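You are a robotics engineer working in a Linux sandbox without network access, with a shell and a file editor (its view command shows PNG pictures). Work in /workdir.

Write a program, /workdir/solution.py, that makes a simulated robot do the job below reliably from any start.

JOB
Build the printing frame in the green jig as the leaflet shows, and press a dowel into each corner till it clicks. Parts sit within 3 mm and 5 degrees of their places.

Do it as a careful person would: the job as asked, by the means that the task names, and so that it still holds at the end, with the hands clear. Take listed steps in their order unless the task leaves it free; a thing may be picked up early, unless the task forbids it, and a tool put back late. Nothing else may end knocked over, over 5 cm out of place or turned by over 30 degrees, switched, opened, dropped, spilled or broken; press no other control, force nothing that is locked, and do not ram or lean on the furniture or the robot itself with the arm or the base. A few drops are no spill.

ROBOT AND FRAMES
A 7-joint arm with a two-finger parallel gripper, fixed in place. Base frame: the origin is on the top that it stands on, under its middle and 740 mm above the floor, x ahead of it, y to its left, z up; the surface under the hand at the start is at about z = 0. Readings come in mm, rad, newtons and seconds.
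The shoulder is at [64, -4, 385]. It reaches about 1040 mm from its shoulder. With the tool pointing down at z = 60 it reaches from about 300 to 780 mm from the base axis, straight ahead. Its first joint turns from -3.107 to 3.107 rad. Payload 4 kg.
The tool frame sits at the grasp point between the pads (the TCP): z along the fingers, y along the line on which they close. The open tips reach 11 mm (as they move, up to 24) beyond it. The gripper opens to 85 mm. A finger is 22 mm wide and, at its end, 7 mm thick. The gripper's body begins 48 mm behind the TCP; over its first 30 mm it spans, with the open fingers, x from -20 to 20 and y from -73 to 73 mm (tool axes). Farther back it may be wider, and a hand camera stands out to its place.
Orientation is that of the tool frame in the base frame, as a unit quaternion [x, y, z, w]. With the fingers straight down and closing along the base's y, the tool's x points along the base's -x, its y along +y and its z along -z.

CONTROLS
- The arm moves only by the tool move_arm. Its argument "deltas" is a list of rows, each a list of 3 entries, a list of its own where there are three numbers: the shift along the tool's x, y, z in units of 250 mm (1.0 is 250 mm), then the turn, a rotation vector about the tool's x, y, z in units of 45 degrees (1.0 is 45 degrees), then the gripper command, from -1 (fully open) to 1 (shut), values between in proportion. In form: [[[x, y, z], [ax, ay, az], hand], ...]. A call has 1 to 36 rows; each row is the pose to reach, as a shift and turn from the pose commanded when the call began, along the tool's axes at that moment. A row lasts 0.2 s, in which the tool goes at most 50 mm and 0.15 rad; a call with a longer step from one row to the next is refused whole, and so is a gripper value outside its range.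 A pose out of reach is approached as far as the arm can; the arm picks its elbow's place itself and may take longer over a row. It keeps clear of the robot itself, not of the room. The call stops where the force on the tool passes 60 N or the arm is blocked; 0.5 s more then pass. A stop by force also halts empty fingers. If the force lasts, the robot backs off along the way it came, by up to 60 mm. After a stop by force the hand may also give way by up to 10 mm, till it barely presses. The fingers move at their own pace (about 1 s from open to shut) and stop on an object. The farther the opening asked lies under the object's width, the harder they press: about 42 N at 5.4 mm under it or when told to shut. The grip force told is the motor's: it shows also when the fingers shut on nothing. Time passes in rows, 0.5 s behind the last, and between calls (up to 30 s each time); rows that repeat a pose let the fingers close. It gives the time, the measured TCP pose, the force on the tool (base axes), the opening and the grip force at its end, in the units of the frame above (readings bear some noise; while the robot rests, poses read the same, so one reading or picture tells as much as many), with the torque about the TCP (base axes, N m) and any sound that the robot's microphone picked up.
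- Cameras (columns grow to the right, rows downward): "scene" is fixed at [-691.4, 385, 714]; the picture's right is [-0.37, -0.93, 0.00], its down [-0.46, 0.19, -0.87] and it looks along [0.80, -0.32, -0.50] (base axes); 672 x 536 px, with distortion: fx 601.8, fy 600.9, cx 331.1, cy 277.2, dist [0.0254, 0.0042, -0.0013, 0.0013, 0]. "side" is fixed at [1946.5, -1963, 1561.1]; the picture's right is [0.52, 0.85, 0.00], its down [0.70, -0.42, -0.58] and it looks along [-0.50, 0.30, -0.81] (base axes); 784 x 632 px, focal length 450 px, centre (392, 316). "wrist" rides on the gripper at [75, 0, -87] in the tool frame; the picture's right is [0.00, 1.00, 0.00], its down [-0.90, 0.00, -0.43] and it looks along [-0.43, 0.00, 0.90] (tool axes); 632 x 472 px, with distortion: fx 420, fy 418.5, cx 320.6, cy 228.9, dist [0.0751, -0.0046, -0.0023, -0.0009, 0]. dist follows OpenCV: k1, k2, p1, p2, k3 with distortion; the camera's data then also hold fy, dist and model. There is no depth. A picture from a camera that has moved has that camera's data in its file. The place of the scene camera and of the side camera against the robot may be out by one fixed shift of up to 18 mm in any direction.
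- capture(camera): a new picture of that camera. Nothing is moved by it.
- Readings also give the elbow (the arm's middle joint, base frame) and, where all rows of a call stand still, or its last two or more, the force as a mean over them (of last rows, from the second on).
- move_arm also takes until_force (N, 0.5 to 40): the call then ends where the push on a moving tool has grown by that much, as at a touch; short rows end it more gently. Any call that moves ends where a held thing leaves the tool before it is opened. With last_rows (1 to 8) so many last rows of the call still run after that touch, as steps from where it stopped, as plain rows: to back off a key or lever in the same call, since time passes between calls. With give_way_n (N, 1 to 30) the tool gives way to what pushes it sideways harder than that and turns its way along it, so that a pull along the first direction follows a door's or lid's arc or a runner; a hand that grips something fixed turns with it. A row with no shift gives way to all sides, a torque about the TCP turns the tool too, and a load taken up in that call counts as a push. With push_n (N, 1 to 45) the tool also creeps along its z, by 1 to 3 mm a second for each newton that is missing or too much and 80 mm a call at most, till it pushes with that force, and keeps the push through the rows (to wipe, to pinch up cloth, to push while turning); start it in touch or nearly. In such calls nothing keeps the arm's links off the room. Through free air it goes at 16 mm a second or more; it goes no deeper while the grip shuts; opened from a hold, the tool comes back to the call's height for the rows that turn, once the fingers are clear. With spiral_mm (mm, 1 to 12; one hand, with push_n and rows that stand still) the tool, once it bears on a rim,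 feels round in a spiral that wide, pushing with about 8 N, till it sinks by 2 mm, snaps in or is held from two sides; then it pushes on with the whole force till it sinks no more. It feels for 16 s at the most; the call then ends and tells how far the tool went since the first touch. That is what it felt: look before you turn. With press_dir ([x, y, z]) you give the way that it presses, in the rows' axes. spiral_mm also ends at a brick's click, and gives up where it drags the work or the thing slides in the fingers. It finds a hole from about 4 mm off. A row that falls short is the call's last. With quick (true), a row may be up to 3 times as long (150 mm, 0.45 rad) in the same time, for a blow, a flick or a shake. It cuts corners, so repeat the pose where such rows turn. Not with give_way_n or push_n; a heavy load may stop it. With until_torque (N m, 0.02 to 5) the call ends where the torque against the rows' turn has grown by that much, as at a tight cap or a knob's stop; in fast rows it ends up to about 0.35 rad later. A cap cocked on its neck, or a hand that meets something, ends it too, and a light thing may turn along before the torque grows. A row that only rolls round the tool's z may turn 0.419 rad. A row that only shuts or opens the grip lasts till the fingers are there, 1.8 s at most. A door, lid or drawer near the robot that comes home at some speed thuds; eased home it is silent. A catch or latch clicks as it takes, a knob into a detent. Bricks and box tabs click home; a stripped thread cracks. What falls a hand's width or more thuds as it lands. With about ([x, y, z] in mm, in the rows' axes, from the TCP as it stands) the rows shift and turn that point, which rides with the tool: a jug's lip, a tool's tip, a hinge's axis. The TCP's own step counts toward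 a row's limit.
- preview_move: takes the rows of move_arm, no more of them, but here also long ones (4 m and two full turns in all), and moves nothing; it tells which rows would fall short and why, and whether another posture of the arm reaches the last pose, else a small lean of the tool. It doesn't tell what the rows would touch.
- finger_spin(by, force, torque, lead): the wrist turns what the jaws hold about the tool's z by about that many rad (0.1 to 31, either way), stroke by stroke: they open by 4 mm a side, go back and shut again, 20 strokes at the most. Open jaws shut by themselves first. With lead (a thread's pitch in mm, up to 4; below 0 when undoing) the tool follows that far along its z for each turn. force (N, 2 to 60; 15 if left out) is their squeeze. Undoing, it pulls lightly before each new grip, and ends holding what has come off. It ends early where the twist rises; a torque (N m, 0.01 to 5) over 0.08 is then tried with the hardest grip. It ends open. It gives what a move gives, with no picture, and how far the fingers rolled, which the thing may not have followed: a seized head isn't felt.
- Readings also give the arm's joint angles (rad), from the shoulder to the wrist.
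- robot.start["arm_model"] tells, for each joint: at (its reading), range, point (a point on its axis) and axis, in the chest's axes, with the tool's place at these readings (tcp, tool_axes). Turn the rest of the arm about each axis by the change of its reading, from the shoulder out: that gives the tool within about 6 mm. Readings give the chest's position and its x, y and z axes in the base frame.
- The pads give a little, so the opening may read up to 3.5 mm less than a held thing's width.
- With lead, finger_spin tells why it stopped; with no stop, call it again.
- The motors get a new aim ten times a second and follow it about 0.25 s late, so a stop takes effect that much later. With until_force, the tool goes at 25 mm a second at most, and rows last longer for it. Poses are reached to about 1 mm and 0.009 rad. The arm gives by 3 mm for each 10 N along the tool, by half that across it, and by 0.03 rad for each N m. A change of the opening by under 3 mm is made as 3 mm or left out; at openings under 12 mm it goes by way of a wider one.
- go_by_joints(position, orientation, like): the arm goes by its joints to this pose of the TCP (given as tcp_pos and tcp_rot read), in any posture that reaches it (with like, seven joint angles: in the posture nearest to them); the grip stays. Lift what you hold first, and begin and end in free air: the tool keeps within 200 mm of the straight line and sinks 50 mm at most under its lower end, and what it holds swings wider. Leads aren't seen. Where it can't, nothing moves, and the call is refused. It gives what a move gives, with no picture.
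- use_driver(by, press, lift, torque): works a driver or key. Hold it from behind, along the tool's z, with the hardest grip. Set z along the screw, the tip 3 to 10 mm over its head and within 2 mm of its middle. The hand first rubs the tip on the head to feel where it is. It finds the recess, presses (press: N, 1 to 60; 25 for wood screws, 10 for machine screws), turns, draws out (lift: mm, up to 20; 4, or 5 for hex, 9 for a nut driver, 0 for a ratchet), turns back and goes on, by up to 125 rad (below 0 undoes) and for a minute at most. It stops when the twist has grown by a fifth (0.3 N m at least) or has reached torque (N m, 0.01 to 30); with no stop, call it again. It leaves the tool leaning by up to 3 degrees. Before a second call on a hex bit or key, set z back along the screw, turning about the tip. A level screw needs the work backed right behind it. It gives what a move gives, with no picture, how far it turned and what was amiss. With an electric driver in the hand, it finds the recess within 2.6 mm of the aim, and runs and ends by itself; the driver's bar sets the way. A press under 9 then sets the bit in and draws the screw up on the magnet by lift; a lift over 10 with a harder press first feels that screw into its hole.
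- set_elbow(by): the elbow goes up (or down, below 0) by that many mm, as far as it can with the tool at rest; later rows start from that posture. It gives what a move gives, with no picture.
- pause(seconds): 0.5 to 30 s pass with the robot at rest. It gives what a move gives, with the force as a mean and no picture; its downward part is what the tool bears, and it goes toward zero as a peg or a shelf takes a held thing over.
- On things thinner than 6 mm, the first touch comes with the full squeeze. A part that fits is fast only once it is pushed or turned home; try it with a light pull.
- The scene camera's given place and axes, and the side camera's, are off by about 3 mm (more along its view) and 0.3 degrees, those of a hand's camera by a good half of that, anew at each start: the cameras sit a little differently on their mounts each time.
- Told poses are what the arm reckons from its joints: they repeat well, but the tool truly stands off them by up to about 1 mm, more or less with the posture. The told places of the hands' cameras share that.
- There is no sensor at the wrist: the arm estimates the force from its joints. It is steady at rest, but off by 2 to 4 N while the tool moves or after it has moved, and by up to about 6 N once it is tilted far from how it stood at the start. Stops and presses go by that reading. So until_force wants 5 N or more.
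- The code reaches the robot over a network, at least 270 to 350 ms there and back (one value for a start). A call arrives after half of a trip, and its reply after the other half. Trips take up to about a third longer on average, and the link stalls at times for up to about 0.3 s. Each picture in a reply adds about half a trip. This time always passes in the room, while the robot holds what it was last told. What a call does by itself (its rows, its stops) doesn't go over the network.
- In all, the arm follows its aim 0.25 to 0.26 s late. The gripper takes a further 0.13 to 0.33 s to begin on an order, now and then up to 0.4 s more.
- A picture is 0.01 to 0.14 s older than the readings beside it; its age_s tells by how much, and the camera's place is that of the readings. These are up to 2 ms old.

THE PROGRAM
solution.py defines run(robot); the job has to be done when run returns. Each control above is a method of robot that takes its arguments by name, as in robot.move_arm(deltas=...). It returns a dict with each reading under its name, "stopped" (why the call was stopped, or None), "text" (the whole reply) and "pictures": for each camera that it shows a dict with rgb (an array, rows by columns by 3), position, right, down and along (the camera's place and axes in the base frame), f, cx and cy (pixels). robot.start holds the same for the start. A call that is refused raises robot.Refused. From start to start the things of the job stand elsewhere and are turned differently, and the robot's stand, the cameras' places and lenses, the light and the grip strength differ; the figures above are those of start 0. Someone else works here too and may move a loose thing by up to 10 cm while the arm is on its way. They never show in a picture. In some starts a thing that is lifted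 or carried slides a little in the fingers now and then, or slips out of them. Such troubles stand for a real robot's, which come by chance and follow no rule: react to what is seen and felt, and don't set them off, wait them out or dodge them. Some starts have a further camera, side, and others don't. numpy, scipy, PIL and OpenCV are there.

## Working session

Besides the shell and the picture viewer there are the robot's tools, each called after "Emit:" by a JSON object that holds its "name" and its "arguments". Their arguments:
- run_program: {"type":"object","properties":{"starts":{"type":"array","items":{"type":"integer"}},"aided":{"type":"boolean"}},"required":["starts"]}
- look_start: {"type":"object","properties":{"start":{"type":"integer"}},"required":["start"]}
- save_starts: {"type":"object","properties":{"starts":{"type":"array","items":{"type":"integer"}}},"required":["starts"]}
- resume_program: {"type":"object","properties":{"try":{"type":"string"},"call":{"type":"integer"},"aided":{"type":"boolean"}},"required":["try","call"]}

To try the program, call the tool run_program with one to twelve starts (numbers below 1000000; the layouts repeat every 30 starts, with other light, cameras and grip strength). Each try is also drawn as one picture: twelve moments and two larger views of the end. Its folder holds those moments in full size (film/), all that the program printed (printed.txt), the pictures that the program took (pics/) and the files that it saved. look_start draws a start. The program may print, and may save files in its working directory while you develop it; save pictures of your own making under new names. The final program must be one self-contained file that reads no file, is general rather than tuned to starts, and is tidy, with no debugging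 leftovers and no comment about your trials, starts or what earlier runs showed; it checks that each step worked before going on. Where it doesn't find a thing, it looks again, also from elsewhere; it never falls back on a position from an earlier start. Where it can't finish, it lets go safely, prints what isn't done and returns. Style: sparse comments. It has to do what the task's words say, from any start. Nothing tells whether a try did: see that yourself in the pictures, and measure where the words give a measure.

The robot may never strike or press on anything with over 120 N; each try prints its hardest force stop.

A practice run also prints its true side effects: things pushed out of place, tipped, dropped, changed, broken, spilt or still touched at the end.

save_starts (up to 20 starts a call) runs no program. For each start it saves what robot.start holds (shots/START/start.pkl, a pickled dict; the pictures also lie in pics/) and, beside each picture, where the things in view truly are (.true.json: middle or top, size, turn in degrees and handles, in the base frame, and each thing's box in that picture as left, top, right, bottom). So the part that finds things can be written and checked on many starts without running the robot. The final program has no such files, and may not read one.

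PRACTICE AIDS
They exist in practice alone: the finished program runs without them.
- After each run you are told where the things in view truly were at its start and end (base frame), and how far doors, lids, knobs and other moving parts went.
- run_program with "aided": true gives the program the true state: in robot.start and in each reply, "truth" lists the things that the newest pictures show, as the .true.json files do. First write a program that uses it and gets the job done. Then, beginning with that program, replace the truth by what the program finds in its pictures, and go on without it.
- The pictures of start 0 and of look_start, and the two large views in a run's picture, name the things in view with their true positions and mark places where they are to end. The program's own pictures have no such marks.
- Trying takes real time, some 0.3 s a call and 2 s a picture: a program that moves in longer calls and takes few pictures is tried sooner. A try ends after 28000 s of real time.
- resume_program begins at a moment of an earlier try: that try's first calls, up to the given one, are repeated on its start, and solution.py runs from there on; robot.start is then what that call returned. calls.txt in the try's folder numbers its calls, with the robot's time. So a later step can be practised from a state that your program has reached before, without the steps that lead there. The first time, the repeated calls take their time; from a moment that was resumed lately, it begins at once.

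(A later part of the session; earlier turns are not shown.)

```bash
cd /workdir; cat src/00_head.py src/10_parts.py src/20_kin.py src/25_plan.py
```

```text
"""Builds the printing frame in the jig: two long bars, two short bars, four dowels.

Lengths are in mm and angles in rad. A pose is a 4 x 4 matrix in the base frame.
"""
import copy
from functools import lru_cache

import cv2
import numpy as np
from scipy import ndimage
from scipy.spatial.transform import Rotation

UP = np.array([0.0, 0.0, 1.0])
DEG = np.pi / 180


class Trouble(Exception):
    """A step did not work out."""


# ---------------------------------------------------------------- geometry

def norm(v):
    return np.linalg.norm(v, axis=-1)


def unit(v):
    v = np.asarray(v, float)
    return v / np.maximum(norm(v), 1e-12)[..., None]


def wrap(a, period=2 * np.pi):
    return (a + period / 2) % period - period / 2


def pose(p=(0, 0, 0), R=np.eye(3)):
    T = np.eye(4)
    T[:3, :3], T[:3, 3] = R, p
    return T


def shift(x=0.0, y=0.0, z=0.0):
    return pose((x, y, z))


def turn(x=0.0, y=0.0, z=0.0):
    return pose(R=Rotation.from_rotvec([x, y, z]).as_matrix())


def flat(x, y, z, yaw):
    return shift(x, y, z) @ turn(z=yaw)


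def inv(T):
    return pose(-T[:3, :3].T @ T[:3, 3], T[:3, :3].T)


def apply(T, points):
    return np.asarray(points, float) @ T[:3, :3].T + T[:3, 3]


def rotvec(T):
    return Rotation.from_matrix(T[:3, :3]).as_rotvec()


def heading(T):
    return np.arctan2(T[1, 0], T[0, 0])


def levelled(T):
    return flat(T[0, 3], T[1, 3], 0, heading(T))


def raised(T, dz):
    return shift(z=dz) @ T


def blend(A, B, t):
    R = A[:3, :3] @ Rotation.from_rotvec(t * rotvec(inv(A) @ B)).as_matrix()
    return pose((1 - t) * A[:3, 3] + t * B[:3, 3], R)


def grid(*axes):
    return np.stack(np.meshgrid(*axes, indexing="ij"), -1).reshape(-1, len(axes))


def span(a, b, step):
    return np.linspace(a, b, max(2, int(np.ceil(abs(b - a) / step)) + 1))


def ramp(x, zero, one):
    return np.clip((x - zero) / (one - zero), 0, 1)


def box_distance(points, centre, half):
    d = np.abs(points - centre) - half
    return norm(np.maximum(d, 0)) + np.minimum(d.max(-1), 0)


def rod(a, b, radius, step):
    t = span(0, 1, step / max(norm(np.subtract(b, a)), 1e-6))[:, None]
    return np.c_[(1 - t) * a + t * np.array(b, float), np.full(len(t), radius)]


DOWNWARD = turn(x=np.pi)


# ---------------------------------------------------------------- parts

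DECK, STOP_TOP = 20.0, 31.0
BAR_WIDTH, BAR_HEIGHT, LAP = 28.0, 24.0, 28.5
HOLE_RADIUS = 5.15
BAR_LEVEL = 32.9
FRAME_TOP = BAR_LEVEL + BAR_HEIGHT / 2
DOWEL_LENGTH, DOWEL_RADIUS = 34.0, 5.0
DOWEL_TOP = 57.5
BOARD = 6.0
LEAFLET_SLOPE = 55 * DEG

# Weights of red, green and blue that make a material stand out from what lies beside it.
GREEN, RED, PALE, WOOD, BRIGHT = (-2, 2, 0), (1, -0.2, 0), (1.2, 0, -0.4), (1.5, 0, -1.5), (0.3, 0.4, 0.3)
PINK = (3, -3.6, 0.3)


class Box:
    """A box with rounded edges, for collisions and lines of sight."""

    def __init__(self, T, half, radius=0.0):
        self.T, self.half, self.radius = T, np.array(half, float), radius

    def moved(self, T):
        return Box(T @ self.T, self.half, self.radius)

    def distance(self, points):
        return box_distance((points - self.T[:3, 3]) @ self.T[:3, :3], 0, self.half) - self.radius

    def hides(self, eye, points):
        R, half = self.T[:3, :3], self.half + 0.8 * self.radius - 0.2
        origin, ray = (eye - self.T[:3, 3]) @ R, (points - eye) @ R + 1e-9
        a, b = (-half - origin) / ray, (half - origin) / ray
        near, far = np.minimum(a, b).max(-1), np.maximum(a, b).min(-1)
        return (near < far) & (near < 1) & (far > 0)


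def block(x, y, z):
    low, high = np.sort(np.array([x, y, z], float), 1).T
    return Box(pose((low + high) / 2), (high - low) / 2)


class Shape:
    """A part in its own frame: its boxes, and points along the edges of its faces."""

    def __init__(self, *boxes):
        self.boxes = list(boxes)
        self.edges = np.zeros((0, 5, 3))
        self.outline, self.worth = np.zeros(0, bool), np.zeros(0)

    def add(self, points, face, flank, signal, outline=False):
        along = unit(np.cross(face, flank))
        rows = np.stack(np.broadcast_arrays(points, along, face, flank, np.array(signal, float)), 1)
        self.edges = np.r_[self.edges, rows]
        self.outline = np.r_[self.outline, np.full(len(rows), outline)]
        self.worth = np.r_[self.worth, np.ones(len(rows))]

    def line(self, a, b, face, flank, signal, step):
        length = norm(np.subtract(b, a))
        t = (span(2, length - 2, step) / length)[:, None]
        self.add((1 - t) * a + t * np.array(b, float), np.array(face, float), np.array(flank, float), signal)

    def rim(self, corners, z, signal, step):
        """The edges of a top face, with its corners given counter-clockwise."""
        corners = np.c_[corners, np.full(len(corners), z)]
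        for a, b in zip(corners, np.roll(corners, -1, 0)):
            self.line(a, b, UP, unit(np.cross(b - a, UP)), signal, step)

    def hole(self, x, y, z, radius):
        ring = circle(20)
        self.add((x, y, z) + radius * ring, UP, -ring, PALE)


def circle(n, phase=0.0):
    a = (np.arange(n) + phase) * 2 * np.pi / n
    return np.c_[np.cos(a), np.sin(a), np.zeros(n)]


def rectangle(x, y):
    (a, b), (c, d) = sorted(x), sorted(y)
    return np.array([(a, c), (b, c), (b, d), (a, d)], float)


def jig_shape():
    shape = Shape(block((-175, 175), (-125, 125), (0, DECK)))
    shape.rim(rectangle((-175, 175), (-125, 125)), DECK, GREEN, 8)
    angle = np.array([(158, 108), (129, 108), (129, 101), (151, 101), (151, 79), (158, 79)]) - 0.2
    for u, v in grid([-1, 1], [-1, 1]):
        inner = (80 * u, 100 * u), (63.2 * v, 71.2 * v)
        shape.rim((angle * (u, v))[::u * v], STOP_TOP, RED, 2.5)
        shape.rim(rectangle(*inner), 29, RED, 2.5)
        for x, y in (inner, ((129 * u, 158 * u), (101 * v, 108 * v)), ((151 * u, 158 * u), (79 * v, 108 * v))):
            shape.boxes.append(block(x, y, (DECK, STOP_TOP)))
    return shape


def bar_shape(length, laps_up):
    end, side, top = length / 2, BAR_WIDTH / 2, BAR_HEIGHT / 2
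    shoulder, full = end - LAP, top if not laps_up else -top
    shape = Shape(block((-end, end), (-side, side), (0, full)), block((-shoulder, shoulder), (-side, side), (0, -full)))
    shape.length, shape.hole_at = length, end - side
    shape.name = "long bar" if laps_up else "short bar"
    shape.spheres = np.concatenate([rod((-x + 6, y, z), (x - 6, y, z), 6, 12) for y in (-8, 8)
                                    for x, z in ((end, full / 2), (shoulder, -full / 2))])
    reach = shoulder if laps_up else end
    shape.rim(rectangle((-reach, reach), (-side, side)), top, PALE, 3.5)
    for s in (-1, 1):
        shape.hole(s * shape.hole_at, 0, 0 if laps_up else top, HOLE_RADIUS)
        if laps_up:
            shape.line((s * end, -side, 0), (s * end, side, 0), UP, (s, 0, 0), PALE, 3.5)
            for y in (-side, side):
                shape.line((s * shoulder, y, 0), (s * end, y, 0), UP, (0, np.sign(y), 0), PALE, 3.5)
    shape.worth[np.abs(shape.edges[:, 3, 0]) > 0.01] = 2.5
    return shape


def dowel_shape():
    end, r, chamfer = DOWEL_LENGTH / 2, DOWEL_RADIUS, 1.0
    shape = Shape(Box(np.eye(4), (0, 0, end - 4), r))
    shape.name, shape.length = "dowel", DOWEL_LENGTH
    shape.spheres = rod((r - end) * UP, (end - r) * UP, r, 5)
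    ring, left, right = circle(24), circle(24, -0.5), circle(24, 0.5)
    for z in span(2 - end, end - 2, 2):
        shape.add(r * ring + z * UP, left, right, PINK, True)
        shape.add(r * ring + z * UP, right, left, PINK, True)
    for s in (-1, 1):
        axis = np.tile(s * UP, (24, 1))
        bevel = unit(ring + axis)
        for points, a, b in (((r - chamfer) * ring + end * axis, axis, bevel),
                             (r * ring + (end - chamfer) * axis, bevel, ring)):
            shape.add(points, a, b, PINK, True)
            shape.add(points, b, a, PINK, True)
    return shape


def rack_shape():
    """The rack, with the board that it stands on."""
    shape = Shape(block((-25, 155), (-115, 115), (0, BOARD)), block((-14, 14), (-95, 95), (BOARD, 18)))
    shape.rim(rectangle((-25, 155), (-115, 115)), BOARD, WOOD, 8)
    shape.rim(rectangle((-14, 14), (-95, 95)), 18, WOOD, 5)
    for y in (-75, -25, 25, 75):
        shape.hole(0, y, 18, 5.5)
    return shape


def leaflet_shape():
    shape = Shape(block((-210, 210), (-157, 157), (-162, 0)))
    shape.rim(rectangle((-210, 210), (-157, 157)), 0, BRIGHT, 12)
    return shape


JIG, RACK, LEAFLET, DOWEL = jig_shape(), rack_shape(), leaflet_shape(), dowel_shape()
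LONG, SHORT = bar_shape(300, True), bar_shape(200, False)


class Part:
    def __init__(self, shape, T, views=()):
        self.shape, self.T, self.views = shape, T, list(views)

    def moved(self, T):
        return Part(self.shape, T @ self.T)

    @property
    def at(self):
        return self.T[:3, 3]

    @property
    def boxes(self):
        return [box.moved(self.T) for box in self.shape.boxes]

    @property
    def core(self):
        """Points along the middle of a bar or dowel."""
        along = span(-0.4, 0.4, 0.1)[:, None] * self.shape.length
        if self.shape is DOWEL:
            return apply(self.T, along * UP)
        return apply(self.T, np.r_[along * (1, 0, 0) + 4 * UP, along * (1, 0, 0) - 4 * UP])


# The places of the parts in the jig's frame, in the leaflet's order.
SLOTS = ([Part(LONG, shift(0, v, BAR_LEVEL)) for v in (-86, 86)]
         + [Part(SHORT, flat(u, 0, BAR_LEVEL, np.pi / 2)) for u in (-136, 136)]
         + [Part(DOWEL, shift(u, v, DOWEL_TOP - DOWEL_LENGTH / 2)) for u, v in grid([-136, 136], [-86, 86])])


def slots_for(shape):
    return [slot for slot in SLOTS if slot.shape is shape]

# ---------------------------------------------------------------- kinematics

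class Kinematics:
    """The arm as a chain of screw axes, taken at its upright zero posture."""

    def __init__(self, start):
        model = start["arm_model"]
        self.low, self.high = np.array(model["range"], float).T
        T = pose(start["chest position"], np.array(start["chest axes"], float).T)
        axes, points = [], []
        for axis, point, at in zip(model["axis"], model["point"], model["at"]):
            axes.append(T[:3, :3] @ unit(axis))
            points.append(apply(T, point))
            T = T @ pose(point) @ turn(*(-at * unit(axis))) @ inv(pose(point))
        self.axes, self.points = np.array(axes), np.array(points)
        tool = Rotation.from_matrix(np.array(model["tool_axes"], float).T).as_matrix()
        self.tool = T @ pose(model["tcp"], tool)
        self.skews = np.array([np.cross(np.eye(3), a) for a in self.axes])
        heights = self.points[:, 2]
        self.shoulder = np.r_[self.points[0, :2], heights[1]]
        self.upper, self.fore = heights[3] - heights[1], heights[5] - heights[3]
        self.hand = self.tool[2, 3] - heights[5]

    def forward(self, q):
        """Tool poses, joint points and joint axes for rows of joint angles."""
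        q = np.atleast_2d(q)
        R, t = np.tile(np.eye(3), (len(q), 1, 1)), np.zeros((len(q), 3))
        points, axes = [], []
        for K, point, axis, a in zip(self.skews, self.points, self.axes, q.T[:, :, None, None]):
            points.append(R @ point + t)
            axes.append(R @ axis)
            R = R @ (np.eye(3) + np.sin(a) * K + (1 - np.cos(a)) * (K @ K))
            t = points[-1] - R @ point
        T = np.tile(np.eye(4), (len(q), 1, 1))
        T[:, :3, :3], T[:, :3, 3] = R, t
        return T @ self.tool, np.stack(points, 1), np.stack(axes, 1)

    def settle(self, q, goal, rounds=6):
        """Least joint change that brings each row of q to the goal; also whether it got there."""
        q = np.array(np.atleast_2d(q), float)
        for k in range(rounds + 1):
            T, points, axes = self.forward(q)
            spin = Rotation.from_matrix(goal[:3, :3] @ T[:, :3, :3].transpose(0, 2, 1)).as_rotvec()
            error = np.c_[goal[:3, 3] - T[:, :3, 3], 300 * spin]
            if k == rounds or norm(error).max() < 0.05:
                return q, norm(error) < 0.5
            J = np.concatenate([np.cross(axes, T[:, None, :3, 3] - points), 300 * axes], 2)
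            gram = J.transpose(0, 2, 1) @ J + 9 * np.eye(6)
            q += np.clip((J @ np.linalg.solve(gram, error[..., None]))[..., 0], -0.3, 0.3)

    def slack(self, q):
        """Room to the nearest joint limit."""
        return np.minimum(q - self.low, self.high - q).min(-1)

    def postures(self, goal, swivels=np.arange(-75, 76, 15) * DEG):
        """Elbow-up postures that reach the goal."""
        line = goal[:3, 3] - self.hand * goal[:3, 2] - self.shoulder
        d = norm(line)
        bend = (d * d - self.upper ** 2 - self.fore ** 2) / (2 * self.upper * self.fore)
        if not np.cos(self.high[3]) < bend < np.cos(0.25):
            return np.zeros((0, 7))
        line /= d
        top = unit(UP - line * line[2])
        out = np.outer(np.cos(swivels), top) + np.outer(np.sin(swivels), np.cross(line, top))
        along = (self.upper ** 2 + d * d - self.fore ** 2) / (2 * d)
        elbow = along * line + np.sqrt(self.upper ** 2 - along ** 2) * out
        q = np.zeros((len(swivels), 7))
        q[:, 0] = np.arctan2(elbow[:, 1], elbow[:, 0])
        q[:, 1] = np.arccos(elbow[:, 2] / self.upper)
        back = np.cos(q[:, 0] - np.arctan2(line[1], line[0])) < -0.3
        q[back, 0], q[back, 1] = wrap(q[back, 0] + np.pi), -q[back, 1]
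        fore = Rotation.from_euler("ZY", q[:, :2]).inv().apply(d * line - elbow)
        q[:, 2], q[:, 3] = -np.arctan2(fore[:, 1], fore[:, 0]), np.arccos(bend)
        arm = Rotation.from_euler("ZY", q[:, :2]) * Rotation.from_euler("ZY", q[:, 2:4] * [-1, 1])
        W = arm.inv().as_matrix() @ goal[:3, :3] @ self.tool[:3, :3].T
        q[:, 4] = -np.arctan2(W[:, 1, 2], W[:, 0, 2])
        q[:, 5] = np.arccos(np.clip(W[:, 2, 2], -1, 1))
        q[:, 6] = -np.arctan2(W[:, 2, 1], -W[:, 2, 0])
        flipped = q * [1, 1, 1, 1, 1, -1, 1] + [0, 0, 0, 0, np.pi, 0, np.pi]
        q, there = self.settle(wrap(np.r_[q, flipped]), goal)
        return q[there & (self.slack(q) > 0.03)]


# ---------------------------------------------------------------- collisions and routes

PLATE = block((-90, 123), (-128, 221), (73, 103))
COLUMN = Box(shift(60, 0, 250), (0, 0, 150), 50)
STAND = [PLATE, block((-70, 130), (-95, 95), (0, 75)), Box(shift(-59, 169, 500), (0, 0, 400), 29),
         Box(shift(-57, 169, 105), (40, 40, 8), 6), block((-90, 30), (115, 215), (790, 910))]
ARM_FLOOR, HAND_FLOOR = 60.0, 36.0


def tip_reach(opening):
    return np.interp(opening, [0, 14, 20, 30, 40, 60, 85], [24.2, 24.5, 24.4, 23.7, 22.4, 18.9, 11.0])


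@lru_cache(maxsize=64)
def hand_spheres(opening, fine=False):
    """Rows of x, y, z, radius in the tool frame; with fine, the fingers are traced closely."""
    y, tip = opening / 2, tip_reach(opening)
    if fine:
        pad = grid(span(-11, 11, 3.7), [y, y + 7.3], tip - np.array([0, 3, 6, 10, 14, 19, 25, 31]))
        back = grid([-8, 0, 8], [y + 13.5], tip - np.array([8, 14, 22, 30]))
        finger = [np.c_[np.r_[pad, back], np.zeros(len(pad) + len(back))]]
    else:
        finger = [rod((0, y + 4, tip - 8), (0, y + 6, tip - 30), 14, 12)]
    finger += [rod((x, y + 7, tip - 46), (x, 14, -70), 9, 12) for x in (-11, 11)]
    finger += [rod((0, y + 24, tip - 48), (0, 57, -72 - opening / 6), 12, 12)]
    finger += [rod((60, 12, -150), (60, 32, -150), 22, 20), rod((-42, 9, -98), (-42, 9, -108), 22, 20)]
    finger = np.concatenate(finger)
    body = [rod((0, 0, -105), (0, 0, -250), 41, 25), rod((0, -25, -72), (0, 25, -72), 24, 25),
            rod((82, -6, -99), (82, 6, -99), 20, 20)]
    return np.concatenate([finger, finger * [1, -1, 1, 1]] + body)


def placed(spheres, T):
    return np.c_[apply(T, spheres[:, :3]), spheres[:, 3]]


def load_spheres(held):
    return placed(held.shape.spheres, held.T) if held else np.zeros((0, 4))


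def swept(spheres, poses):
    poses = np.asarray(poses)
    moved = np.tile(spheres, (len(poses), 1, 1))
    moved[..., :3] = spheres[:, :3] @ poses[:, :3, :3].transpose(0, 2, 1) + poses[:, None, :3, 3]
    return moved


def clearance(spheres, boxes, floor=0.0):
    """Least distance from each set of spheres to the boxes and the floor."""
    points, radii = spheres[..., :3], spheres[..., 3]
    distance = points[..., 2] - floor
    low, high = points.reshape(-1, 3).min(0), points.reshape(-1, 3).max(0)
    for box in boxes:
        if box_distance(box.T[:3, 3], (low + high) / 2, (high - low) / 2) < norm(box.half) + box.radius + 90:
            distance = np.minimum(distance, box.distance(points))
    return (distance - radii).min(-1)


class Planner:
    """Finds postures and joint routes that keep the arm, the hand and its load clear."""

    def __init__(self, kinematics):
        self.kin = kinematics
        self.room, self.things = [], []
        self.random = np.random.default_rng(0)

    def fixed(self):
        return STAND + [COLUMN] + self.room

    def arm_gap(self, points):
        def link(a, b, steps, radii):
            t = np.array(steps)[:, None]
            centres = (1 - t) * points[:, None, a] + t * points[:, None, b]
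            return np.concatenate([centres, np.tile(np.array(radii)[:, None], (len(points), 1, 1))], -1)
        upper = link(1, 3, np.linspace(0.2, 1, 9), [52] * 7 + [60, 66])
        fore = link(3, 5, np.linspace(0.15, 1, 8), [58, 50, 46, 44, 44, 46, 52, 58])
        return np.minimum(clearance(upper, STAND + self.room, ARM_FLOOR),
                          clearance(fore, self.fixed(), ARM_FLOOR))

    def gap(self, q, load):
        T, points, _ = self.kin.forward(q)
        return np.minimum(self.arm_gap(points), clearance(swept(load, T), self.fixed() + self.things, HAND_FLOOR))

    def follow(self, poses, q=None):
        """First and last postures of the ways to trace all the poses, with their costs, best first."""
        first = self.kin.postures(poses[0]) if q is None else np.atleast_2d(q)
        q, cost, alive = first, np.zeros(len(first)), np.arange(len(first))
        for T in poses:
            if not len(alive):
                break
            before = q
            q, there = self.kin.settle(q, T)
            slack, gap = self.kin.slack(q), self.arm_gap(self.kin.forward(q)[1])
            good = there & (slack > 0.05) & (gap > 14) & (q[:, 3] > 0.3) & (np.abs(q - before).max(1) < 0.7)
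            strain = (0.5 * np.abs(q[:, 2]) + 6 * np.maximum(0, 0.3 - slack) + np.maximum(0, 50 - gap) / 15
                      + 6 * np.maximum(0, 0.4 - np.abs(q[:, 5])) + 4 * np.maximum(0, 0.7 - q[:, 3]))
            q, alive, cost = q[good], alive[good], np.maximum(cost, strain)[good]
        order = np.argsort(cost)
        return first[alive][order], q[order], cost[order]

    def passable(self, a, b, load, margin):
        n = int(np.abs(b - a).sum() / 0.035) + 2
        t = np.linspace(0, 1, n)[:, None]
        q = a + t * (b - a)
        if n > 16 and self.gap(q[4:-4:6], load).min() < min(margin):
            return False
        sweep = np.abs(b - a).sum()
        need = np.minimum(margin[1], np.minimum(margin[0] + 40 * sweep * t[:, 0], margin[2] + 40 * sweep * (1 - t[:, 0])))
        return bool((self.gap(q, load) >= need).all())

    def level_path(self, start, goal, rise):
        """Waypoints on the straight joint move, shifted so that the tool keeps its height or rises by so much."""
        t = np.linspace(0, 1, 2 + int(np.abs(goal - start).max() / 0.9 + (rise > 0)))[:, None]
        path = start + t * (goal - start)
        T = self.kin.forward(path)[0]
        for k in range(1, len(path) - 1):
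            T[k, 2, 3] = (1 - t[k, 0]) * T[0, 2, 3] + t[k, 0] * T[-1, 2, 3] + rise
            q, there = self.kin.settle(path[k], T[k])
            if there[0] and self.kin.slack(q[0]) > 0.05:
                path[k] = q[0]
        return list(path)

    def route(self, start, goal, load, margin=22.0):
        """Joint waypoints from start to goal, or None."""
        def free(a, b):
            ends = np.minimum(self.gap(np.array([a, b]), load) - 1, margin)
            return self.passable(a, b, load, (ends[0], margin, ends[1]))

        for rise in (0, 25, 60, 120, 200):
            path = self.level_path(start, goal, rise)
            if all(free(a, b) for a, b in zip(path, path[1:])):
                return path[1:]
        nodes, parents, sides = [start, goal], [None, None], [0, 1]
        low, high = np.minimum(start, goal), np.maximum(start, goal)
        for k in range(500):
            spread = np.array([0.3, 0.3, 0.5, 0.3, 0.3, 0.3, 0.3]) * min(0.4 + k / 40, 3)
            t = self.random.choice([0, 1, self.random.random(), self.random.random()])
            q = start + t * (goal - start) + self.random.normal(size=7) * spread
            if k % 3 == 2:
                q = self.random.uniform(low - spread, high + spread)
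            q[1] -= self.random.uniform(0, 0.5)
            q = np.clip(q, self.kin.low + 0.15, self.kin.high - 0.15)
            if self.gap(q, load)[0] < margin + 5:
                continue
            links = []
            for side in (0, 1):
                near = sorted((i for i in range(len(nodes)) if sides[i] == side), key=lambda i: norm(nodes[i] - q))
                links.append(next((i for i in near[:2] if free(nodes[i], q)), None))
            if None not in links:
                halves = [[], []]
                for half, i in zip(halves, links):
                    while i is not None:
                        half.append(nodes[i])
                        i = parents[i]
                return self.tighten(halves[0][::-1] + [q] + halves[1], free)[1:]
            for side, i in enumerate(links):
                if i is not None:
                    nodes.append(q), parents.append(i), sides.append(side)
        return None

    @staticmethod
    def tighten(path, free):
        for _ in range(3):
            i = 1
            while i < len(path) - 1:
                before, after = path[i - 1], path[i + 1]
                if free(before, after):
                    del path[i]
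                    continue
                for joints in ([0, 1, 2, 3, 4, 5, 6], [4, 5, 6], [0, 2]):
                    q = path[i].copy()
                    q[joints] += 0.4 * ((before + after) / 2 - q)[joints]
                    if free(before, q) and free(q, after):
                        path[i] = q
                i += 1
        return path
```

```bash
cd /workdir; cat src/30_arm.py src/40_view.py src/45_fit.py
```

```text
# ---------------------------------------------------------------- arm

class Arm:
    """Absolute moves on top of the robot's relative ones."""

    def __init__(self, robot):
        self.robot = robot
        self.kin = Kinematics(robot.start)
        self.planner = Planner(self.kin)
        self.held, self.clicked = None, False
        self.note(robot.start)
        self.opening = min(self.width, 85.0)
        self.aim = self.T.copy()

    def note(self, reply):
        self.reply = reply
        self.T = pose(reply["tcp_pos"], Rotation.from_quat(reply["tcp_rot"]).as_matrix())
        self.q = np.array(reply["joint angles"], float)
        self.width, self.force = reply["width"], np.array(reply["wrist_force"], float)
        self.stopped = reply["stopped"]
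        log("   .", reply["clock"], self.T[:3, 3], self.T[:3, 2], "F", self.force, "w", self.width, (self.stopped or "")[:70], extras(reply))
        self.clicked |= any(sound in str(reply.get("heard")) for sound in ("snap", "click"))
        if self.stopped:
            self.aim = self.T.copy()
        if self.held and "left the tool" in (self.stopped or ""):
            raise Trouble("the " + self.held.shape.name + " slipped out of the fingers")

    def spheres(self):
        return np.r_[hand_spheres(self.width), load_spheres(self.held)]

    def rows(self, poses, **options):
        start = self.aim
        steps = [inv(start) @ T for T in poses]
        hand = float(np.clip(1 - self.opening / 42.5, -1, 1))
        deltas = [[(D[:3, 3] / 250).tolist(), (rotvec(D) / (np.pi / 4)).tolist(), hand] for D in steps]
        self.note(self.robot.move_arm(deltas=deltas, **options))
        if self.stopped and "row's line" in self.stopped:
            self.aim = min(trace([start] + poses, 0.2), key=lambda T: norm(T[:3, 3] - self.T[:3, 3])).copy()
        elif not self.stopped:
            self.aim = poses[-1].copy()
        return not self.stopped

    def line(self, goal, step=30.0, dwell=0, **options):
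        """Straight move; False where it was stopped."""
        poses = between(self.aim, goal, step) + [goal] * dwell
        return all(self.rows(poses[i:i + 36], **options) for i in range(0, len(poses), 36))

    def path(self, corners, step=30.0):
        poses = trace([self.aim] + list(corners), step)[1:]
        if not all(self.rows(poses[i:i + 36]) for i in range(0, len(poses), 36)):
            raise Trouble("a move was stopped")

    def touch(self, goal, force, step=5.0):
        """Moves toward the goal until something pushes back; True where something did."""
        direction = unit(goal[:3, 3] - self.aim[:3, 3])
        for _ in range(4):
            before = self.T[:3, 3]
            if self.line(goal, step, until_force=force):
                return False
            if "changed" not in self.stopped or (self.T[:3, 3] - before) @ direction < 1.5:
                return True
            if -self.force @ direction > 0.5 * force + 3:
                return True
        return True

    def wiggle(self, radius, depth):
        """Circles ever wider while bearing down lightly, so that a part which sits on an edge drops in."""
        centre, radii = raised(self.aim, -depth), np.minimum(np.linspace(0.4, 1.2, 24), 1) * radius
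        self.rows([pose(side) @ centre for side in radii[:, None] * np.tile(circle(8), (3, 1))] + [centre])

    def grip(self, opening):
        self.opening = opening
        self.rows([self.aim])

    def open(self, opening):
        if abs(self.width - opening) > 1.5:
            self.grip(opening)

    def go(self, goal, q):
        """Goes by a planned joint route to the posture q at the goal; False where there is no way."""
        route = self.planner.route(self.q, q, self.spheres())
        if route is None:
            return False
        for k, corner in enumerate(route):
            start = self.q
            parts = int(np.ceil(np.abs(corner - start).max() / 1.0 + 1e-6))
            for i in range(1, parts + 1):
                like = start + (corner - start) * i / parts
                T = goal if (k, i) == (len(route) - 1, parts) else self.kin.forward(like)[0][0]
                try:
                    self.note(self.robot.go_by_joints(
                        position=T[:3, 3].tolist(), like=like.tolist(),
                        orientation=Rotation.from_matrix(T[:3, :3]).as_quat().tolist()))
                except self.robot.Refused as why:
                    log("refused", why, like)
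                    return False
                self.aim = self.T.copy() if self.stopped else T.copy()
                if self.stopped or np.abs(self.q - like).max() > 0.3:
                    log("joint move off", self.stopped, self.q, like)
                    return False
        return True


def between(A, B, step):
    D = inv(A) @ B
    n = int(max(1, np.ceil(norm(D[:3, 3]) / step), np.ceil(norm(rotvec(D)) / min(0.12, step / 150))))
    return [blend(A, B, i / n) for i in range(1, n + 1)]


def trace(corners, step):
    return corners[:1] + [T for A, B in zip(corners, corners[1:]) for T in between(A, B, step)]

# ---------------------------------------------------------------- pictures

FINGER_ZONE = [block((-11.5, 11.5), (0, 8), (-39, 0.3)), block((-9, 9), (0, 14.5), (-50, -6)),
               block((-21, 21), (-2, 36), (-62, -37))]


def camera_pose(picture):
    axes = np.array([picture["right"], picture["down"], picture["along"]], float).T
    return pose(picture["position"], Rotation.from_matrix(axes).as_matrix())


class Camera:
    """What holds for all wrist pictures: the mount, its error and the colour of the table."""

    def __init__(self, mount):
        self.mount, self.error = mount, np.eye(4)
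        self.greys = []

    def grey(self):
        return np.median(self.greys, 0)


class View:
    """A wrist picture with its camera model."""

    def __init__(self, picture, camera, opening):
        self.camera, self.opening = camera, opening
        self.tool = camera_pose(picture) @ inv(camera.mount)
        self.focal = np.array([picture["f"], picture.get("fy", picture["f"])], float)
        self.centre = np.array([picture["cx"], picture["cy"]], float)
        self.dist = np.array(picture.get("dist", np.zeros(5)), float)
        self.size = np.array(picture["rgb"].shape[1::-1])
        self.raw = cv2.GaussianBlur(np.asarray(picture["rgb"], np.float32), (0, 0), 0.7) + 4
        self.free = self.beside_fingers()
        self.balanced, self.images = None, {}

    def imagined(self, tool, opening=None):
        """What the camera would cover from another pose."""
        view = copy.copy(self)
        view.tool = tool
        if opening is not None:
            view.opening = opening
            view.free = view.beside_fingers()
        return view

    @property
    def rgb(self):
        """Colours scaled so that the table is a middle grey."""
        if self.balanced is None:
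            a, b, g = self.camera.grey()
            self.balanced = self.raw * (110 * np.exp([-a - g, -g, b - g])).astype(np.float32)
        return self.balanced

    def tones(self, blur=0.8):
        """Logarithms of red over green, green over blue, and green over the table's."""
        r, g, b = np.log(cv2.GaussianBlur(self.rgb, (0, 0), blur) / 110).transpose(2, 0, 1)
        return r - g, g - b, g

    def note_grey(self):
        r, g, b = np.log(cv2.blur(self.raw, (5, 5))[::6, ::6]).reshape(-1, 3).T
        uv = grid(*[np.arange(0, n, 6) for n in self.size[::-1]])[:, ::-1]
        radius = norm(self.on_level(uv, 0)[:, :2])
        table = (np.abs(r - g) < 0.11) & (np.abs(g - b - 0.12) < 0.16) & (g > np.median(g) - 0.2) & (radius < 750)
        self.camera.greys += np.c_[r - g, g - b, g][table][::5].tolist()

    @property
    def T(self):
        return self.tool @ self.camera.mount @ self.camera.error

    @property
    def eye(self):
        return self.T[:3, 3]

    def pixels(self, c):
        depth = np.maximum(c[..., 2], 1.0)
        x, y = np.clip(c[..., 0] / depth, -2, 2), np.clip(c[..., 1] / depth, -2, 2)
        k1, k2, p1, p2, k3 = self.dist
        r = np.minimum(x * x + y * y, 2.0)
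        gain = 1 + r * (k1 + r * (k2 + r * k3))
        return np.stack([x * gain + 2 * p1 * x * y + p2 * (r + 2 * x * x),
                         y * gain + p1 * (r + 2 * y * y) + 2 * p2 * x * y], -1) * self.focal + self.centre

    def project(self, points):
        return self.pixels(apply(inv(self.T), points))

    def rays(self, uv):
        K = np.array([[self.focal[0], 0, self.centre[0]], [0, self.focal[1], self.centre[1]], [0, 0, 1]])
        xy = cv2.undistortPoints(np.array(uv, float).reshape(-1, 1, 2), K, self.dist).reshape(-1, 2)
        return unit(np.c_[xy, np.ones(len(xy))] @ self.T[:3, :3].T)

    def on_level(self, uv, z):
        rays = self.rays(uv)
        return self.eye + rays * ((z - self.eye[2]) / np.minimum(rays[:, 2], -0.05))[:, None]

    def beside_fingers(self):
        mask = np.ones(self.size[::-1], np.float32)
        for side in (1, -1):
            for box in FINGER_ZONE:
                corners = apply(box.T, grid(*[(-h, h) for h in box.half]))
                corners = (corners + [0, self.opening / 2, tip_reach(self.opening)]) * [1, side, 1]
                uv = self.project(apply(self.tool, corners))
                cv2.fillConvexPoly(mask, cv2.convexHull(np.round(uv).astype(np.int32)), 0)
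        return cv2.erode(mask, np.ones((5, 5), np.uint8))

    def sample(self, image, uv):
        """Values of an image at pixel places of any shape; zero outside."""
        at = uv.reshape(-1, 2).astype(np.float32)
        n = len(at)
        at = np.r_[at, np.zeros((-n % 256 or 256, 2), np.float32)].reshape(-1, 256, 2)
        values = cv2.remap(image, at, None, cv2.INTER_LINEAR)
        return values.reshape(-1, *image.shape[2:])[:n].reshape(uv.shape[:-1] + image.shape[2:])

    def sees(self, points, boxes=()):
        seen = self.sample(self.free, self.project(points)) > 0.99
        for box in boxes:
            seen &= ~box.hides(self.eye, points)
        return seen


# ---------------------------------------------------------------- fitting shapes to pictures

def twist(x):
    return pose(x[:3]) @ turn(*x[3:6])


class Match:
    """The picture's edges that lie across a shape's visible edge points.

    The boxes in others may hide the shape; against those in alike it may look lighter or darker.
    """

    def __init__(self, view, shape, T, reach, others=(), alike=()):
        self.view = view
        eye = apply(inv(T), view.eye)
        point, _, face, flank, _ = shape.edges.transpose(1, 0, 2)
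        sight = unit(eye - point)
        facing, behind = (sight * face).sum(1), (sight * flank).sum(1)
        index = np.flatnonzero(np.where(shape.outline, (facing > 0) & (behind <= 0), facing > 0.15))
        points = apply(T, point[index] + 0.4 * sight[index])
        index = index[view.sees(points, [box.moved(T) for box in shape.boxes] + list(others))]
        point, along, face, flank, signal = shape.edges[index].transpose(1, 0, 2)
        uv = view.project(apply(T, point))
        tangent = view.project(apply(T, point + 0.5 * along)) - uv
        out = flank - face * (face * flank).sum(1, keepdims=True) + 1e-3 * face
        normal = unit(tangent[:, ::-1] * (1, -1))
        normal *= np.sign(((view.project(apply(T, point + 0.5 * unit(out))) - uv) * normal).sum(1))[:, None]
        scale = view.focal[0] / norm(eye - point)
        width = np.maximum(reach * scale, 2.0)
        offsets = np.arange(-1, 1.01, 0.5 / np.ceil(width.max(initial=2) + 2)) * np.ceil(width.max(initial=2) + 2)
        line = uv[:, None] + offsets[:, None] * normal[:, None]
        side = unit(tangent)[:, None] * np.clip(0.6 * scale, 0.7, 2)[:, None, None]
        colours = sum(view.sample(view.rgb, line + k * side) for k in (-1, 0, 1)) / 3
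        clear = ndimage.minimum_filter1d(view.sample(view.free, line), 9, axis=1) > 0.99
        drop = -2 * ndimage.gaussian_filter1d((colours * signal[:, None]).sum(2), 1.2, axis=1, order=1)
        for box in alike:
            blends = box.hides(view.eye, view.eye + 4 * (apply(T, point) - view.eye))
            drop[blends] = np.abs(drop[blends])
        light = colours.mean((1, 2))[:, None] + 10
        peak = clear & (np.abs(offsets) <= width[:, None]) & (drop > 0.025 * light)
        peak[:, 1:-1] &= (drop[:, 1:-1] >= drop[:, :-2]) & (drop[:, 1:-1] > drop[:, 2:])
        best = (peak * drop * np.exp(-0.7 * (offsets / width[:, None]) ** 2)).argmax(1).clip(1, len(offsets) - 2)
        rows = np.arange(len(best))
        a, b, c = drop[rows, best - 1], drop[rows, best], drop[rows, best + 1]
        found = peak[rows, best]
        offset = offsets[best] + 0.25 * (a - c) / np.minimum(a - 2 * b + c, -1e-6)
        self.expected = index[clear[:, len(offsets) // 2]]
        self.index, self.points, self.normal = index[found], point[found], normal[found]
        self.target = ((uv * normal).sum(1) + offset)[found]
        self.weight = np.clip(b / light[:, 0] / 0.1, 0.3, 1)[found]
        self.scale, self.width = scale[found], width[found]

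    def misses(self, T):
        """Pixels by which the shape at T lies outside the edges found."""
        return (self.view.project(apply(T, self.points)) * self.normal).sum(1) - self.target


def solve(misses, x, loose, weight, tolerance):
    """Robust least squares; x is in units of its prior spread. Also gives the spread that remains."""
    now = misses(x * loose)
    J = np.stack([misses((x + 0.01 * e) * loose) - now for e in np.eye(len(x))], 1) / 0.01
    step = np.zeros(len(x))
    for soften in (3, 2, 1.4, 1, 1, 1):
        w = weight / 0.5 ** 2 / (1 + ((now + J @ step) / (soften * tolerance)) ** 2) ** 2
        H = J.T @ (w[:, None] * J) + np.eye(len(x))
        step = -np.linalg.solve(H, J.T @ (w * now) + x)
    return x + step, np.sqrt(np.diag(np.linalg.inv(H))) * loose


class Fit:
    """Refines a shape's pose on the views. Each but the last may stand off a little, as the arm does."""

    def __init__(self, shape, T, views, loose, others=(), reaches=(6, 4, 2.5, 1.5, 1), alike=()):
        self.shape, self.views = shape, views
        loose = np.r_[loose[:3], np.radians(loose[3:]), np.full(3 * len(views) - 3, 0.4)]
        x = np.zeros(len(loose))

        def poses(x):
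            return [pose(offset) @ T @ twist(x) for offset in np.r_[x[6:], 0, 0, 0].reshape(-1, 3)]

        def misses(x):
            return np.concatenate([m.misses(P) for m, P in zip(self.matches, poses(x))])

        for reach in reaches:
            self.matches = [Match(v, shape, P, reach, others, alike) for v, P in zip(views, poses(x * loose))]
            weight, width, scale = (np.concatenate([getattr(m, name) for m in self.matches])
                                    for name in ("weight", "width", "scale"))
            x, spread = solve(misses, x, loose, weight, 0.4 * width)
        self.poses = poses(x * loose)
        self.T, self.spread = self.poses[-1], np.r_[spread[:3], np.degrees(spread[3:6])]
        hits = [np.abs(m.misses(P)) < np.maximum(0.7, 0.5 * m.scale) for m, P in zip(self.matches, self.poses)]
        self.hits = [m.index[hit] for m, hit in zip(self.matches, hits)]
        self.count = sum(len(hit) for hit in self.hits)
        got = [shape.worth[hit].sum() for hit in self.hits]
        due = [shape.worth[m.expected].sum() for m in self.matches]
        self.share, self.last_share = sum(got) / max(sum(due), 20), got[-1] / max(due[-1], 20)


def calibrate(camera, views, jig, boxes):
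    """Finds the error of the camera's mount from views of the jig. Gives the jig's pose."""
    loose = np.r_[2, 2, 3, [0.15 * DEG] * 3, 5, 5, 0.15, 0.05 * DEG, 0.05 * DEG, 2 * DEG,
                  np.tile([0.4] * 3 + [0.03 * DEG] * 3, len(views))]
    x = np.zeros(len(loose))

    def poses(x):
        camera.error = twist(x)
        return [jig @ twist(x[6:]) @ twist(off) for off in x[12:].reshape(-1, 6)]

    def misses(x):
        return np.concatenate([m.misses(T) for m, T in zip(matches, poses(x))])

    for reach in (5, 3, 2, 1.2, 0.8):
        matches = [Match(view, JIG, T, reach, boxes) for view, T in zip(views, poses(x * loose))]
        weight, width = (np.concatenate([getattr(m, name) for m in matches]) for name in ("weight", "width"))
        x, _ = solve(misses, x, loose, weight, 0.4 * width)
    camera.error = twist(x * loose)
    log("camera", (x * loose)[:3], np.degrees(x * loose)[3:6])
    return jig @ twist((x * loose)[6:])
```

```bash
cd /workdir; cat src/50_find.py
```

```text
# ---------------------------------------------------------------- finding things

def kept(work):
    """Works an image out once for each view."""
    def image(view):
        if work not in view.images:
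            view.images[work] = work(view)
        return view.images[work]
    return image


@kept
def greenness(view):
    return ramp(view.tones()[0], -0.12, -0.22)


@kept
def woodness(view):
    a, b, _ = view.tones()
    return ramp(a, 0.08, 0.13) * ramp(a, 0.55, 0.45) * ramp(b, 0.04, 0.1)


@kept
def pinkness(view):
    a, b, g = view.tones(1.0)
    pink = ramp(a - 0.25 * b + 0.03 * g, 0.18, 0.215) * ramp(a, 0.55, 0.45) * ramp(g, -1.6, -1.2) * ramp(b, 0.08, 0.14)
    filled = cv2.morphologyEx(pink, cv2.MORPH_CLOSE, cv2.getStructuringElement(cv2.MORPH_ELLIPSE, (25, 25)))
    return np.where(view.raw[..., 0] > 225, filled, pink)


def paperness(view):
    a, b, g = view.tones(2.0)
    paper = ramp(a - b, 0.015, 0.045) * ramp(a, 0.1, 0.07) * ramp(g, -0.35, -0.1)
    plain = ramp(np.abs(a), 0.1, 0.06) * (1 - paper)
    return paper - 0.7 * plain


@kept
def paleness(view):
    return np.log(np.maximum(view.rgb @ np.float32(PALE), 5) / 88)


class Chart:
    """A level grid on which views are laid over each other, to search them for a pattern."""

    def __init__(self, views, area, step, boxes):
        self.views, self.step, self.boxes = views, step, boxes
        x, y = (np.arange(low, high + step, step) for low, high in np.transpose(area))
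        self.xy = grid(x, y).reshape(len(x), len(y), 2)

    def layers(self, z, images):
        """Each view's image at the height z, and where the view sees that."""
        points = np.dstack([self.xy, np.full(self.xy.shape[:2], z)])
        return [(view.sample(image, view.project(points)), view.sees(points, self.boxes))
                for view, image in zip(self.views, images)]

    @staticmethod
    def mean(layers):
        return sum(values * seen for values, seen in layers) / np.maximum(sum(seen for _, seen in layers), 1)

    def slopes(self, layers):
        """Gradients along x and y, at most 1 long."""
        slopes = []
        for values, seen in layers:
            slope = np.array(np.gradient(cv2.GaussianBlur(values, (0, 0), 2.0 / self.step), self.step))
            slopes.append((slope / np.maximum(np.hypot(*slope), 0.05), ndimage.binary_erosion(seen, iterations=2)))
        return self.mean(slopes)

    def search(self, layers, pattern, radius, yaws, count=1, apart=20):
        """Best places as (score, x, y, yaw); pattern(u, v, yaw) weighs each layer in the thing's frame."""
        ticks = np.arange(-np.ceil(radius / self.step), np.ceil(radius / self.step) + 1) * self.step
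        x, y = np.meshgrid(ticks, ticks, indexing="ij")
        layers = [np.float32(layer) for layer in layers]
        best, turned = np.full(self.xy.shape[:2], -np.inf), np.zeros(self.xy.shape[:2])
        for yaw in yaws:
            c, s = np.cos(yaw), np.sin(yaw)
            score = sum(cv2.filter2D(layer, -1, np.float32(kernel), borderType=cv2.BORDER_CONSTANT)
                        for layer, kernel in zip(layers, pattern(c * x + s * y, c * y - s * x, yaw)))
            turned[score > best] = yaw
            best = np.maximum(best, score)
        peaks = np.argwhere((best == ndimage.maximum_filter(best, int(apart / self.step) | 1)) & (best > 0))
        found = [(best[i, j], *self.xy[i, j], turned[i, j]) for i, j in peaks]
        return sorted(found, reverse=True)[:count]


def patch(u, v, half_u, half_v, soft=3.0):
    return ramp(np.abs(u), half_u + soft / 2, half_u - soft / 2) * ramp(np.abs(v), half_v + soft / 2, half_v - soft / 2)


def share(weights):
    return weights / weights.sum()


def turns(end, step):
    return np.arange(0, end, step) * DEG


def best_fit(shape, guesses, views, loose, boxes, **options):
    fits = [Fit(shape, T, views, loose, boxes, **options) for T in guesses]
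    return max(fits, key=lambda fit: fit.count, default=None)


def around(centre, half):
    return np.array([centre[:2]]) + [[-half], [half]]


WORKSPACE = np.array([(-520, -620), (1000, 1000)])


def blots(views, area, z, image, boxes, least, step=6.0):
    """Areas round the blots of one material that cover at least so many square mm."""
    chart = Chart(views, area, step, boxes)
    mask = chart.mean(chart.layers(z, [image(view) for view in views])) > 0.45
    labels, _ = ndimage.label(ndimage.binary_closing(mask, iterations=2))
    cells = [chart.xy[labels == k] for k in 1 + np.flatnonzero(np.bincount(labels.ravel())[1:] * step ** 2 > least)]
    return [np.array([xy.min(0) - 25, xy.max(0) + 25]) for xy in cells]


def find_leaflet(views):
    images, levels = [paperness(view) for view in views], (0, 30, 80, 130, 180, 230, 265)

    def pattern(u, v, yaw):
        for z in levels:
            across = v - (z - 136) / np.tan(LEAFLET_SLOPE)
            if z in (0, 265):
                inward = across * (130 - z) > 0
                yield share(patch(u, across, 200, 16, 8) * inward) - share(patch(u, across, 200, 24, 8) * ~inward)
            else:
                yield share(patch(u, across, 210, 6, 8)) - 0.6 * share(patch(np.abs(u) - 230, across, 16, 6, 8))

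    chart = Chart(views, WORKSPACE, 10.0, STAND)
    layers = [chart.mean(chart.layers(z, images)) for z in levels]
    found = [place for start in turns(360, 60)
             for place in chart.search(layers, pattern, 280, start + turns(60, 6), 2, 60)]
    found = sorted((place for place in found if place[0] > 2 and (flat(0, 0, 0, -place[3]) @ shift(*place[1:3]))[1, 3] > 200), reverse=True)
    log("leaflet", np.array(found[:3]))
    guesses = [flat(x, y, 136, yaw) @ turn(x=LEAFLET_SLOPE) for _, x, y, yaw in found[:2]]
    return best_fit(LEAFLET, guesses, views, (15, 6, 10, 0.3, 2, 2), STAND, reaches=(18, 12, 8, 4, 2))


def find_jig(views, area, boxes):
    def pattern(u, v, yaw):
        inside = patch(u, v, 175, 125, 5)
        rim = inside - patch(u, v, 157, 107, 5)
        return [share(rim) + 0.5 * share(patch(u, v, 110, 60, 5)) - share(patch(u, v, 193, 143, 5) - inside)]

    guesses = []
    for part in blots(views, area, DECK, greenness, boxes, 15000):
        chart = Chart(views, part + [[-60], [60]], 5.0, boxes)
        green = chart.mean(chart.layers(DECK, [2 * greenness(view) - 1 for view in views]))
        guesses += [flat(x, y, 0, yaw) for score, x, y, yaw in chart.search([green], pattern, 245, turns(180, 3))
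                    if score > 1]
    return best_fit(JIG, guesses, views, (8, 8, 1, 0.1, 0.1, 3), boxes, reaches=(10, 6, 4, 2.5, 1.5, 1))


def darkness(values, step):
    """How much darker than its surroundings a spot of a hole's size is."""
    size = int(17 / step) | 1
    closed = cv2.morphologyEx(values, cv2.MORPH_CLOSE, np.ones((size, size), np.uint8))
    return ramp(closed - values, 0.2, 0.8)


def find_rack(views, area, boxes):
    def pattern(u, v, yaw):
        inside = patch(u, v, 90, 115, 4)
        spots = sum(np.exp(-((u + 65) ** 2 + (v - y) ** 2) / 32) for y in (-75, -25, 25, 75))
        return (share(inside) - share(patch(u, v, 106, 131, 4) - inside),
                1.5 * (share(spots) - share(patch(u + 65, v, 10, 95))))

    guesses = []
    for part in blots(views, area, BOARD, woodness, boxes, 15000):
        chart = Chart(views, part, 4.0, boxes)
        wood = chart.mean(chart.layers(BOARD, [2 * woodness(view) - 1 for view in views]))
        holes = chart.mean([(darkness(values, chart.step), seen)
                            for values, seen in chart.layers(18, [paleness(view) for view in views])])
        found = chart.search([wood, holes], pattern, 175, turns(360, 4), 2)
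        log("rack", np.array(found))
        guesses += [flat(x, y, 0, yaw) @ shift(-65) for score, x, y, yaw in found if score > 1]
    return best_fit(RACK, guesses, views, (8, 8, 0.7, 0.1, 0.1, 3), boxes, reaches=(8, 5, 3, 2, 1))


def bar_places(shape, views, area, boxes, level):
    chart = Chart(views, area, 3.0, boxes)
    pale = chart.layers(level, [paleness(view) for view in views])
    wood = chart.mean(chart.layers(level, [2 * woodness(view) - 1 for view in views]))
    seen = np.max([seen for _, seen in pale], 0)
    holes = chart.mean([(darkness(values, chart.step), seen) for values, seen in pale])
    end = shape.length / 2

    def pattern(u, v, yaw):
        sides = share(patch(u, np.abs(v) - BAR_WIDTH / 2, end, 1.5))
        ends = share(patch(np.abs(u) - end, v, 1.5, 11))
        du, dv = -0.25 * ends * np.sign(u), -sides * np.sign(v)
        inside = share(patch(u, v, end, 10))
        spots = share(np.exp(-((np.abs(u) - shape.hole_at) ** 2 + v ** 2) / 30))
        return (np.cos(yaw) * du - np.sin(yaw) * dv, np.sin(yaw) * du + np.cos(yaw) * dv,
                0.6 * inside, 0.4 * spots - 1.5 * inside, -0.8 * inside)

    return chart.search([*chart.slopes(pale), wood, holes, seen], pattern, end + 6, turns(180, 2), 6, 24)


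BAR_FLAT, BAR_LOOSE = (8, 6, 1, 0.3, 0.5, 3), (8, 6, 4, 8, 3, 3)


def overlap(part, boxes):
    """The share of a part's core that lies inside the boxes."""
    core = part.core
    return np.mean(np.min([box.distance(core) for box in boxes] + [np.ones(len(core))], 0) < 0)


def in_line(a, b, eye):
    """Whether one of two parts would hide most of the other."""
    return any(np.any([box.hides(eye, p.core) for box in q.boxes], 0).mean() > 0.6 for p, q in ((a, b), (b, a)))


def sift(fits, least, taken):
    """The good fits as parts, best first, without those that clash with a better one or with the boxes taken."""
    parts, taken = [], list(taken)
    for fit in sorted(fits, key=lambda fit: -fit.share):
        part = Part(fit.shape, fit.T, fit.views)
        log("  sift", fit.shape.length, fit.T[:3, 3], fit.share, fit.count, overlap(part, taken))
        if fit.share > least and overlap(part, taken) < 0.35:
            if not any(in_line(part, other, fit.views[-1].eye) for other in parts):
                parts.append(part)
                taken += part.boxes
    return parts


def find_bars(shapes, views, area, boxes, taken, level=30.0):
    def fits_from(shape, T):
        fits = [Fit(shape, T, views, loose, boxes, (8, 6, 4, 2.5, 1.5, 1)) for loose in (BAR_FLAT, BAR_LOOSE)]
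        return [fit for fit in fits if -4 < (placed(shape.spheres, fit.T) @ (0, 0, 1, -1)).min() < level]

    fits = [fit for part in blots(views, area, level, woodness, boxes, 2500) for shape in shapes
            for score, x, y, yaw in bar_places(shape, views, part, boxes, level) if score > 0.2
            for fit in fits_from(shape, flat(x, y, level - BAR_HEIGHT / 2, yaw))]
    sure = [box for bar in sift(fits, 0.88, taken) for box in bar.boxes]
    for bar in sift(fits, 0.42, taken + sure)[:2]:
        fits += [fit for shape in shapes for along in range(-96, 97, 12) for fit in fits_from(shape, bar.T @ shift(along))]
    return sift(fits, 0.7, taken)


def ground(xy, boxes):
    """Height of the top of whatever lies at these places."""
    height = np.zeros(len(xy))
    for box in boxes:
        top = box.T[2, 3] + np.abs(box.T[2, :3]) @ box.half + box.radius
        over = box.distance(np.c_[xy, np.full(len(xy), box.T[2, 3])]) < 0
        height[over] = np.maximum(height[over], top)
    return height


def lying(x, y, z, yaw, slope=0.0):
    """Pose of a dowel whose axis points along yaw; its x axis points down."""
    return flat(x, y, z, yaw) @ turn(y=np.pi / 2 - slope)


def resting(x, y, yaw, boxes):
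    """How a dowel comes to rest at this place."""
    s = span(-16.5, 16.5, 1.5)
    height = ground(np.array([x, y]) + s[:, None] * (np.cos(yaw), np.sin(yaw)), boxes)
    slopes = np.arange(-40, 41) * DEG
    middles = (height - np.tan(slopes)[:, None] * s).max(1) + DOWEL_RADIUS / np.cos(slopes)
    return lying(x, y, middles.min(), yaw, slopes[middles.argmin()])


def pink_share(T, views, boxes):
    """How pink the dowel's visible middle is."""
    axis = apply(T, span(-13, 13, 2.6)[:, None] * UP)
    values = []
    for view in views:
        points = axis + 4 * unit(view.eye - axis)
        values += view.sample(pinkness(view), view.project(points))[view.sees(points, boxes)].tolist()
    return np.sum(values) / max(len(values), 6)


def dowel_places(view, area, boxes):
    """Points at the table's height behind which the view shows something like a dowel, with its heading."""
    def pattern(u, v, yaw):
        body = patch(u, v, 17, 4.5, 1.5)
        return [share(body) - 0.45 * share(patch(u, v, 22, 11, 1.5) - patch(u, v, 18, 6.5, 1.5))]

    places = []
    for part in blots([view], area, 8, pinkness, boxes, 60, 3.0):
        chart = Chart([view], part, 1.5, boxes)
        found = chart.search([chart.mean(chart.layers(8, [pinkness(view)]))], pattern, 26, turns(180, 6), 6, 14)
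        places += [(np.array([x, y, 8]), yaw) for score, x, y, yaw in found if score > 0.3]
    return places


def stands(T):
    return abs(T[2, 2]) > 0.85


def fit_dowel(T, views, screens, boxes, play=4.0):
    """Fits a dowel that stands, or that lies as the boxes under it let it."""
    def fit_from(T, loose, reaches):
        fit = Fit(DOWEL, T, views, loose, screens + boxes, reaches)
        fit.share = (0.3 + 0.7 * fit.share) * pink_share(fit.T, views, screens + boxes)
        fit.last_share = (0.3 + 0.7 * fit.last_share) * pink_share(fit.T, views[-1:], screens + boxes)
        return fit

    reaches = (play, 0.75 * play, 2, 1.5, 1)
    if stands(T):
        return fit_from(T, (play / 4, play / 4, 3, 2, 2, 0.01), reaches)
    free = fit_from(T, (1.0, play, play, 12, 4, 0.01), reaches)
    rest = resting(*free.T[:2, 3], np.arctan2(free.T[1, 2], free.T[0, 2]), boxes)
    snapped = fit_from(rest, (0.05, 2, 2, 5, 0.2, 0.01), (2.5, 1.5, 1, 1))
    return snapped if snapped.share > free.share - 0.12 else free


def find_dowels(views, area, screens, boxes, sockets, taken):
    """Dowels that lie or stand on the boxes or the table, or stand in the sockets."""
    guesses, view = [T for T in sockets if pink_share(T, views, screens) > 0.6], views[-1]
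    levels = np.array([0, BOARD, 18, DECK, 30, FRAME_TOP])

    def at_height(point, z):
        return (point + (view.eye - point) * (z - point[2]) / (view.eye[2] - point[2]))[:2]

    for point, yaw in dowel_places(view, area, screens):
        for z in levels + DOWEL_RADIUS:
            x, y = at_height(point, z)
            supported = np.abs(ground((x, y) + 5 * circle(8)[:, :2], boxes) + DOWEL_RADIUS - z).min() < 1.5
            for T in (resting(x, y, yaw, boxes), lying(x, y, z, yaw)):
                if supported and abs(T[2, 3] - z) < 4 and all(
                        norm(T[:3, 3] - G[:3, 3]) > 2 or abs(T[:3, 2] @ G[:3, 2]) < 0.99 for G in guesses):
                    guesses.append(T)
    for blot in blots([view], area, 8, pinkness, screens, 60, 3.0):
        for z in levels:
            xy = at_height(np.r_[blot.mean(0), 8], z + DOWEL_LENGTH / 2)
            if abs(ground(xy[None], boxes)[0] - z) < 1.5:
                guesses.append(shift(*xy, z + DOWEL_LENGTH / 2))
    fits = [fit_dowel(T, views, screens, boxes) for T in guesses]
    return sift([fit for fit in fits if stands(fit.T) or overlap(Part(DOWEL, fit.T), boxes) < 0.35], 0.55, taken)
```

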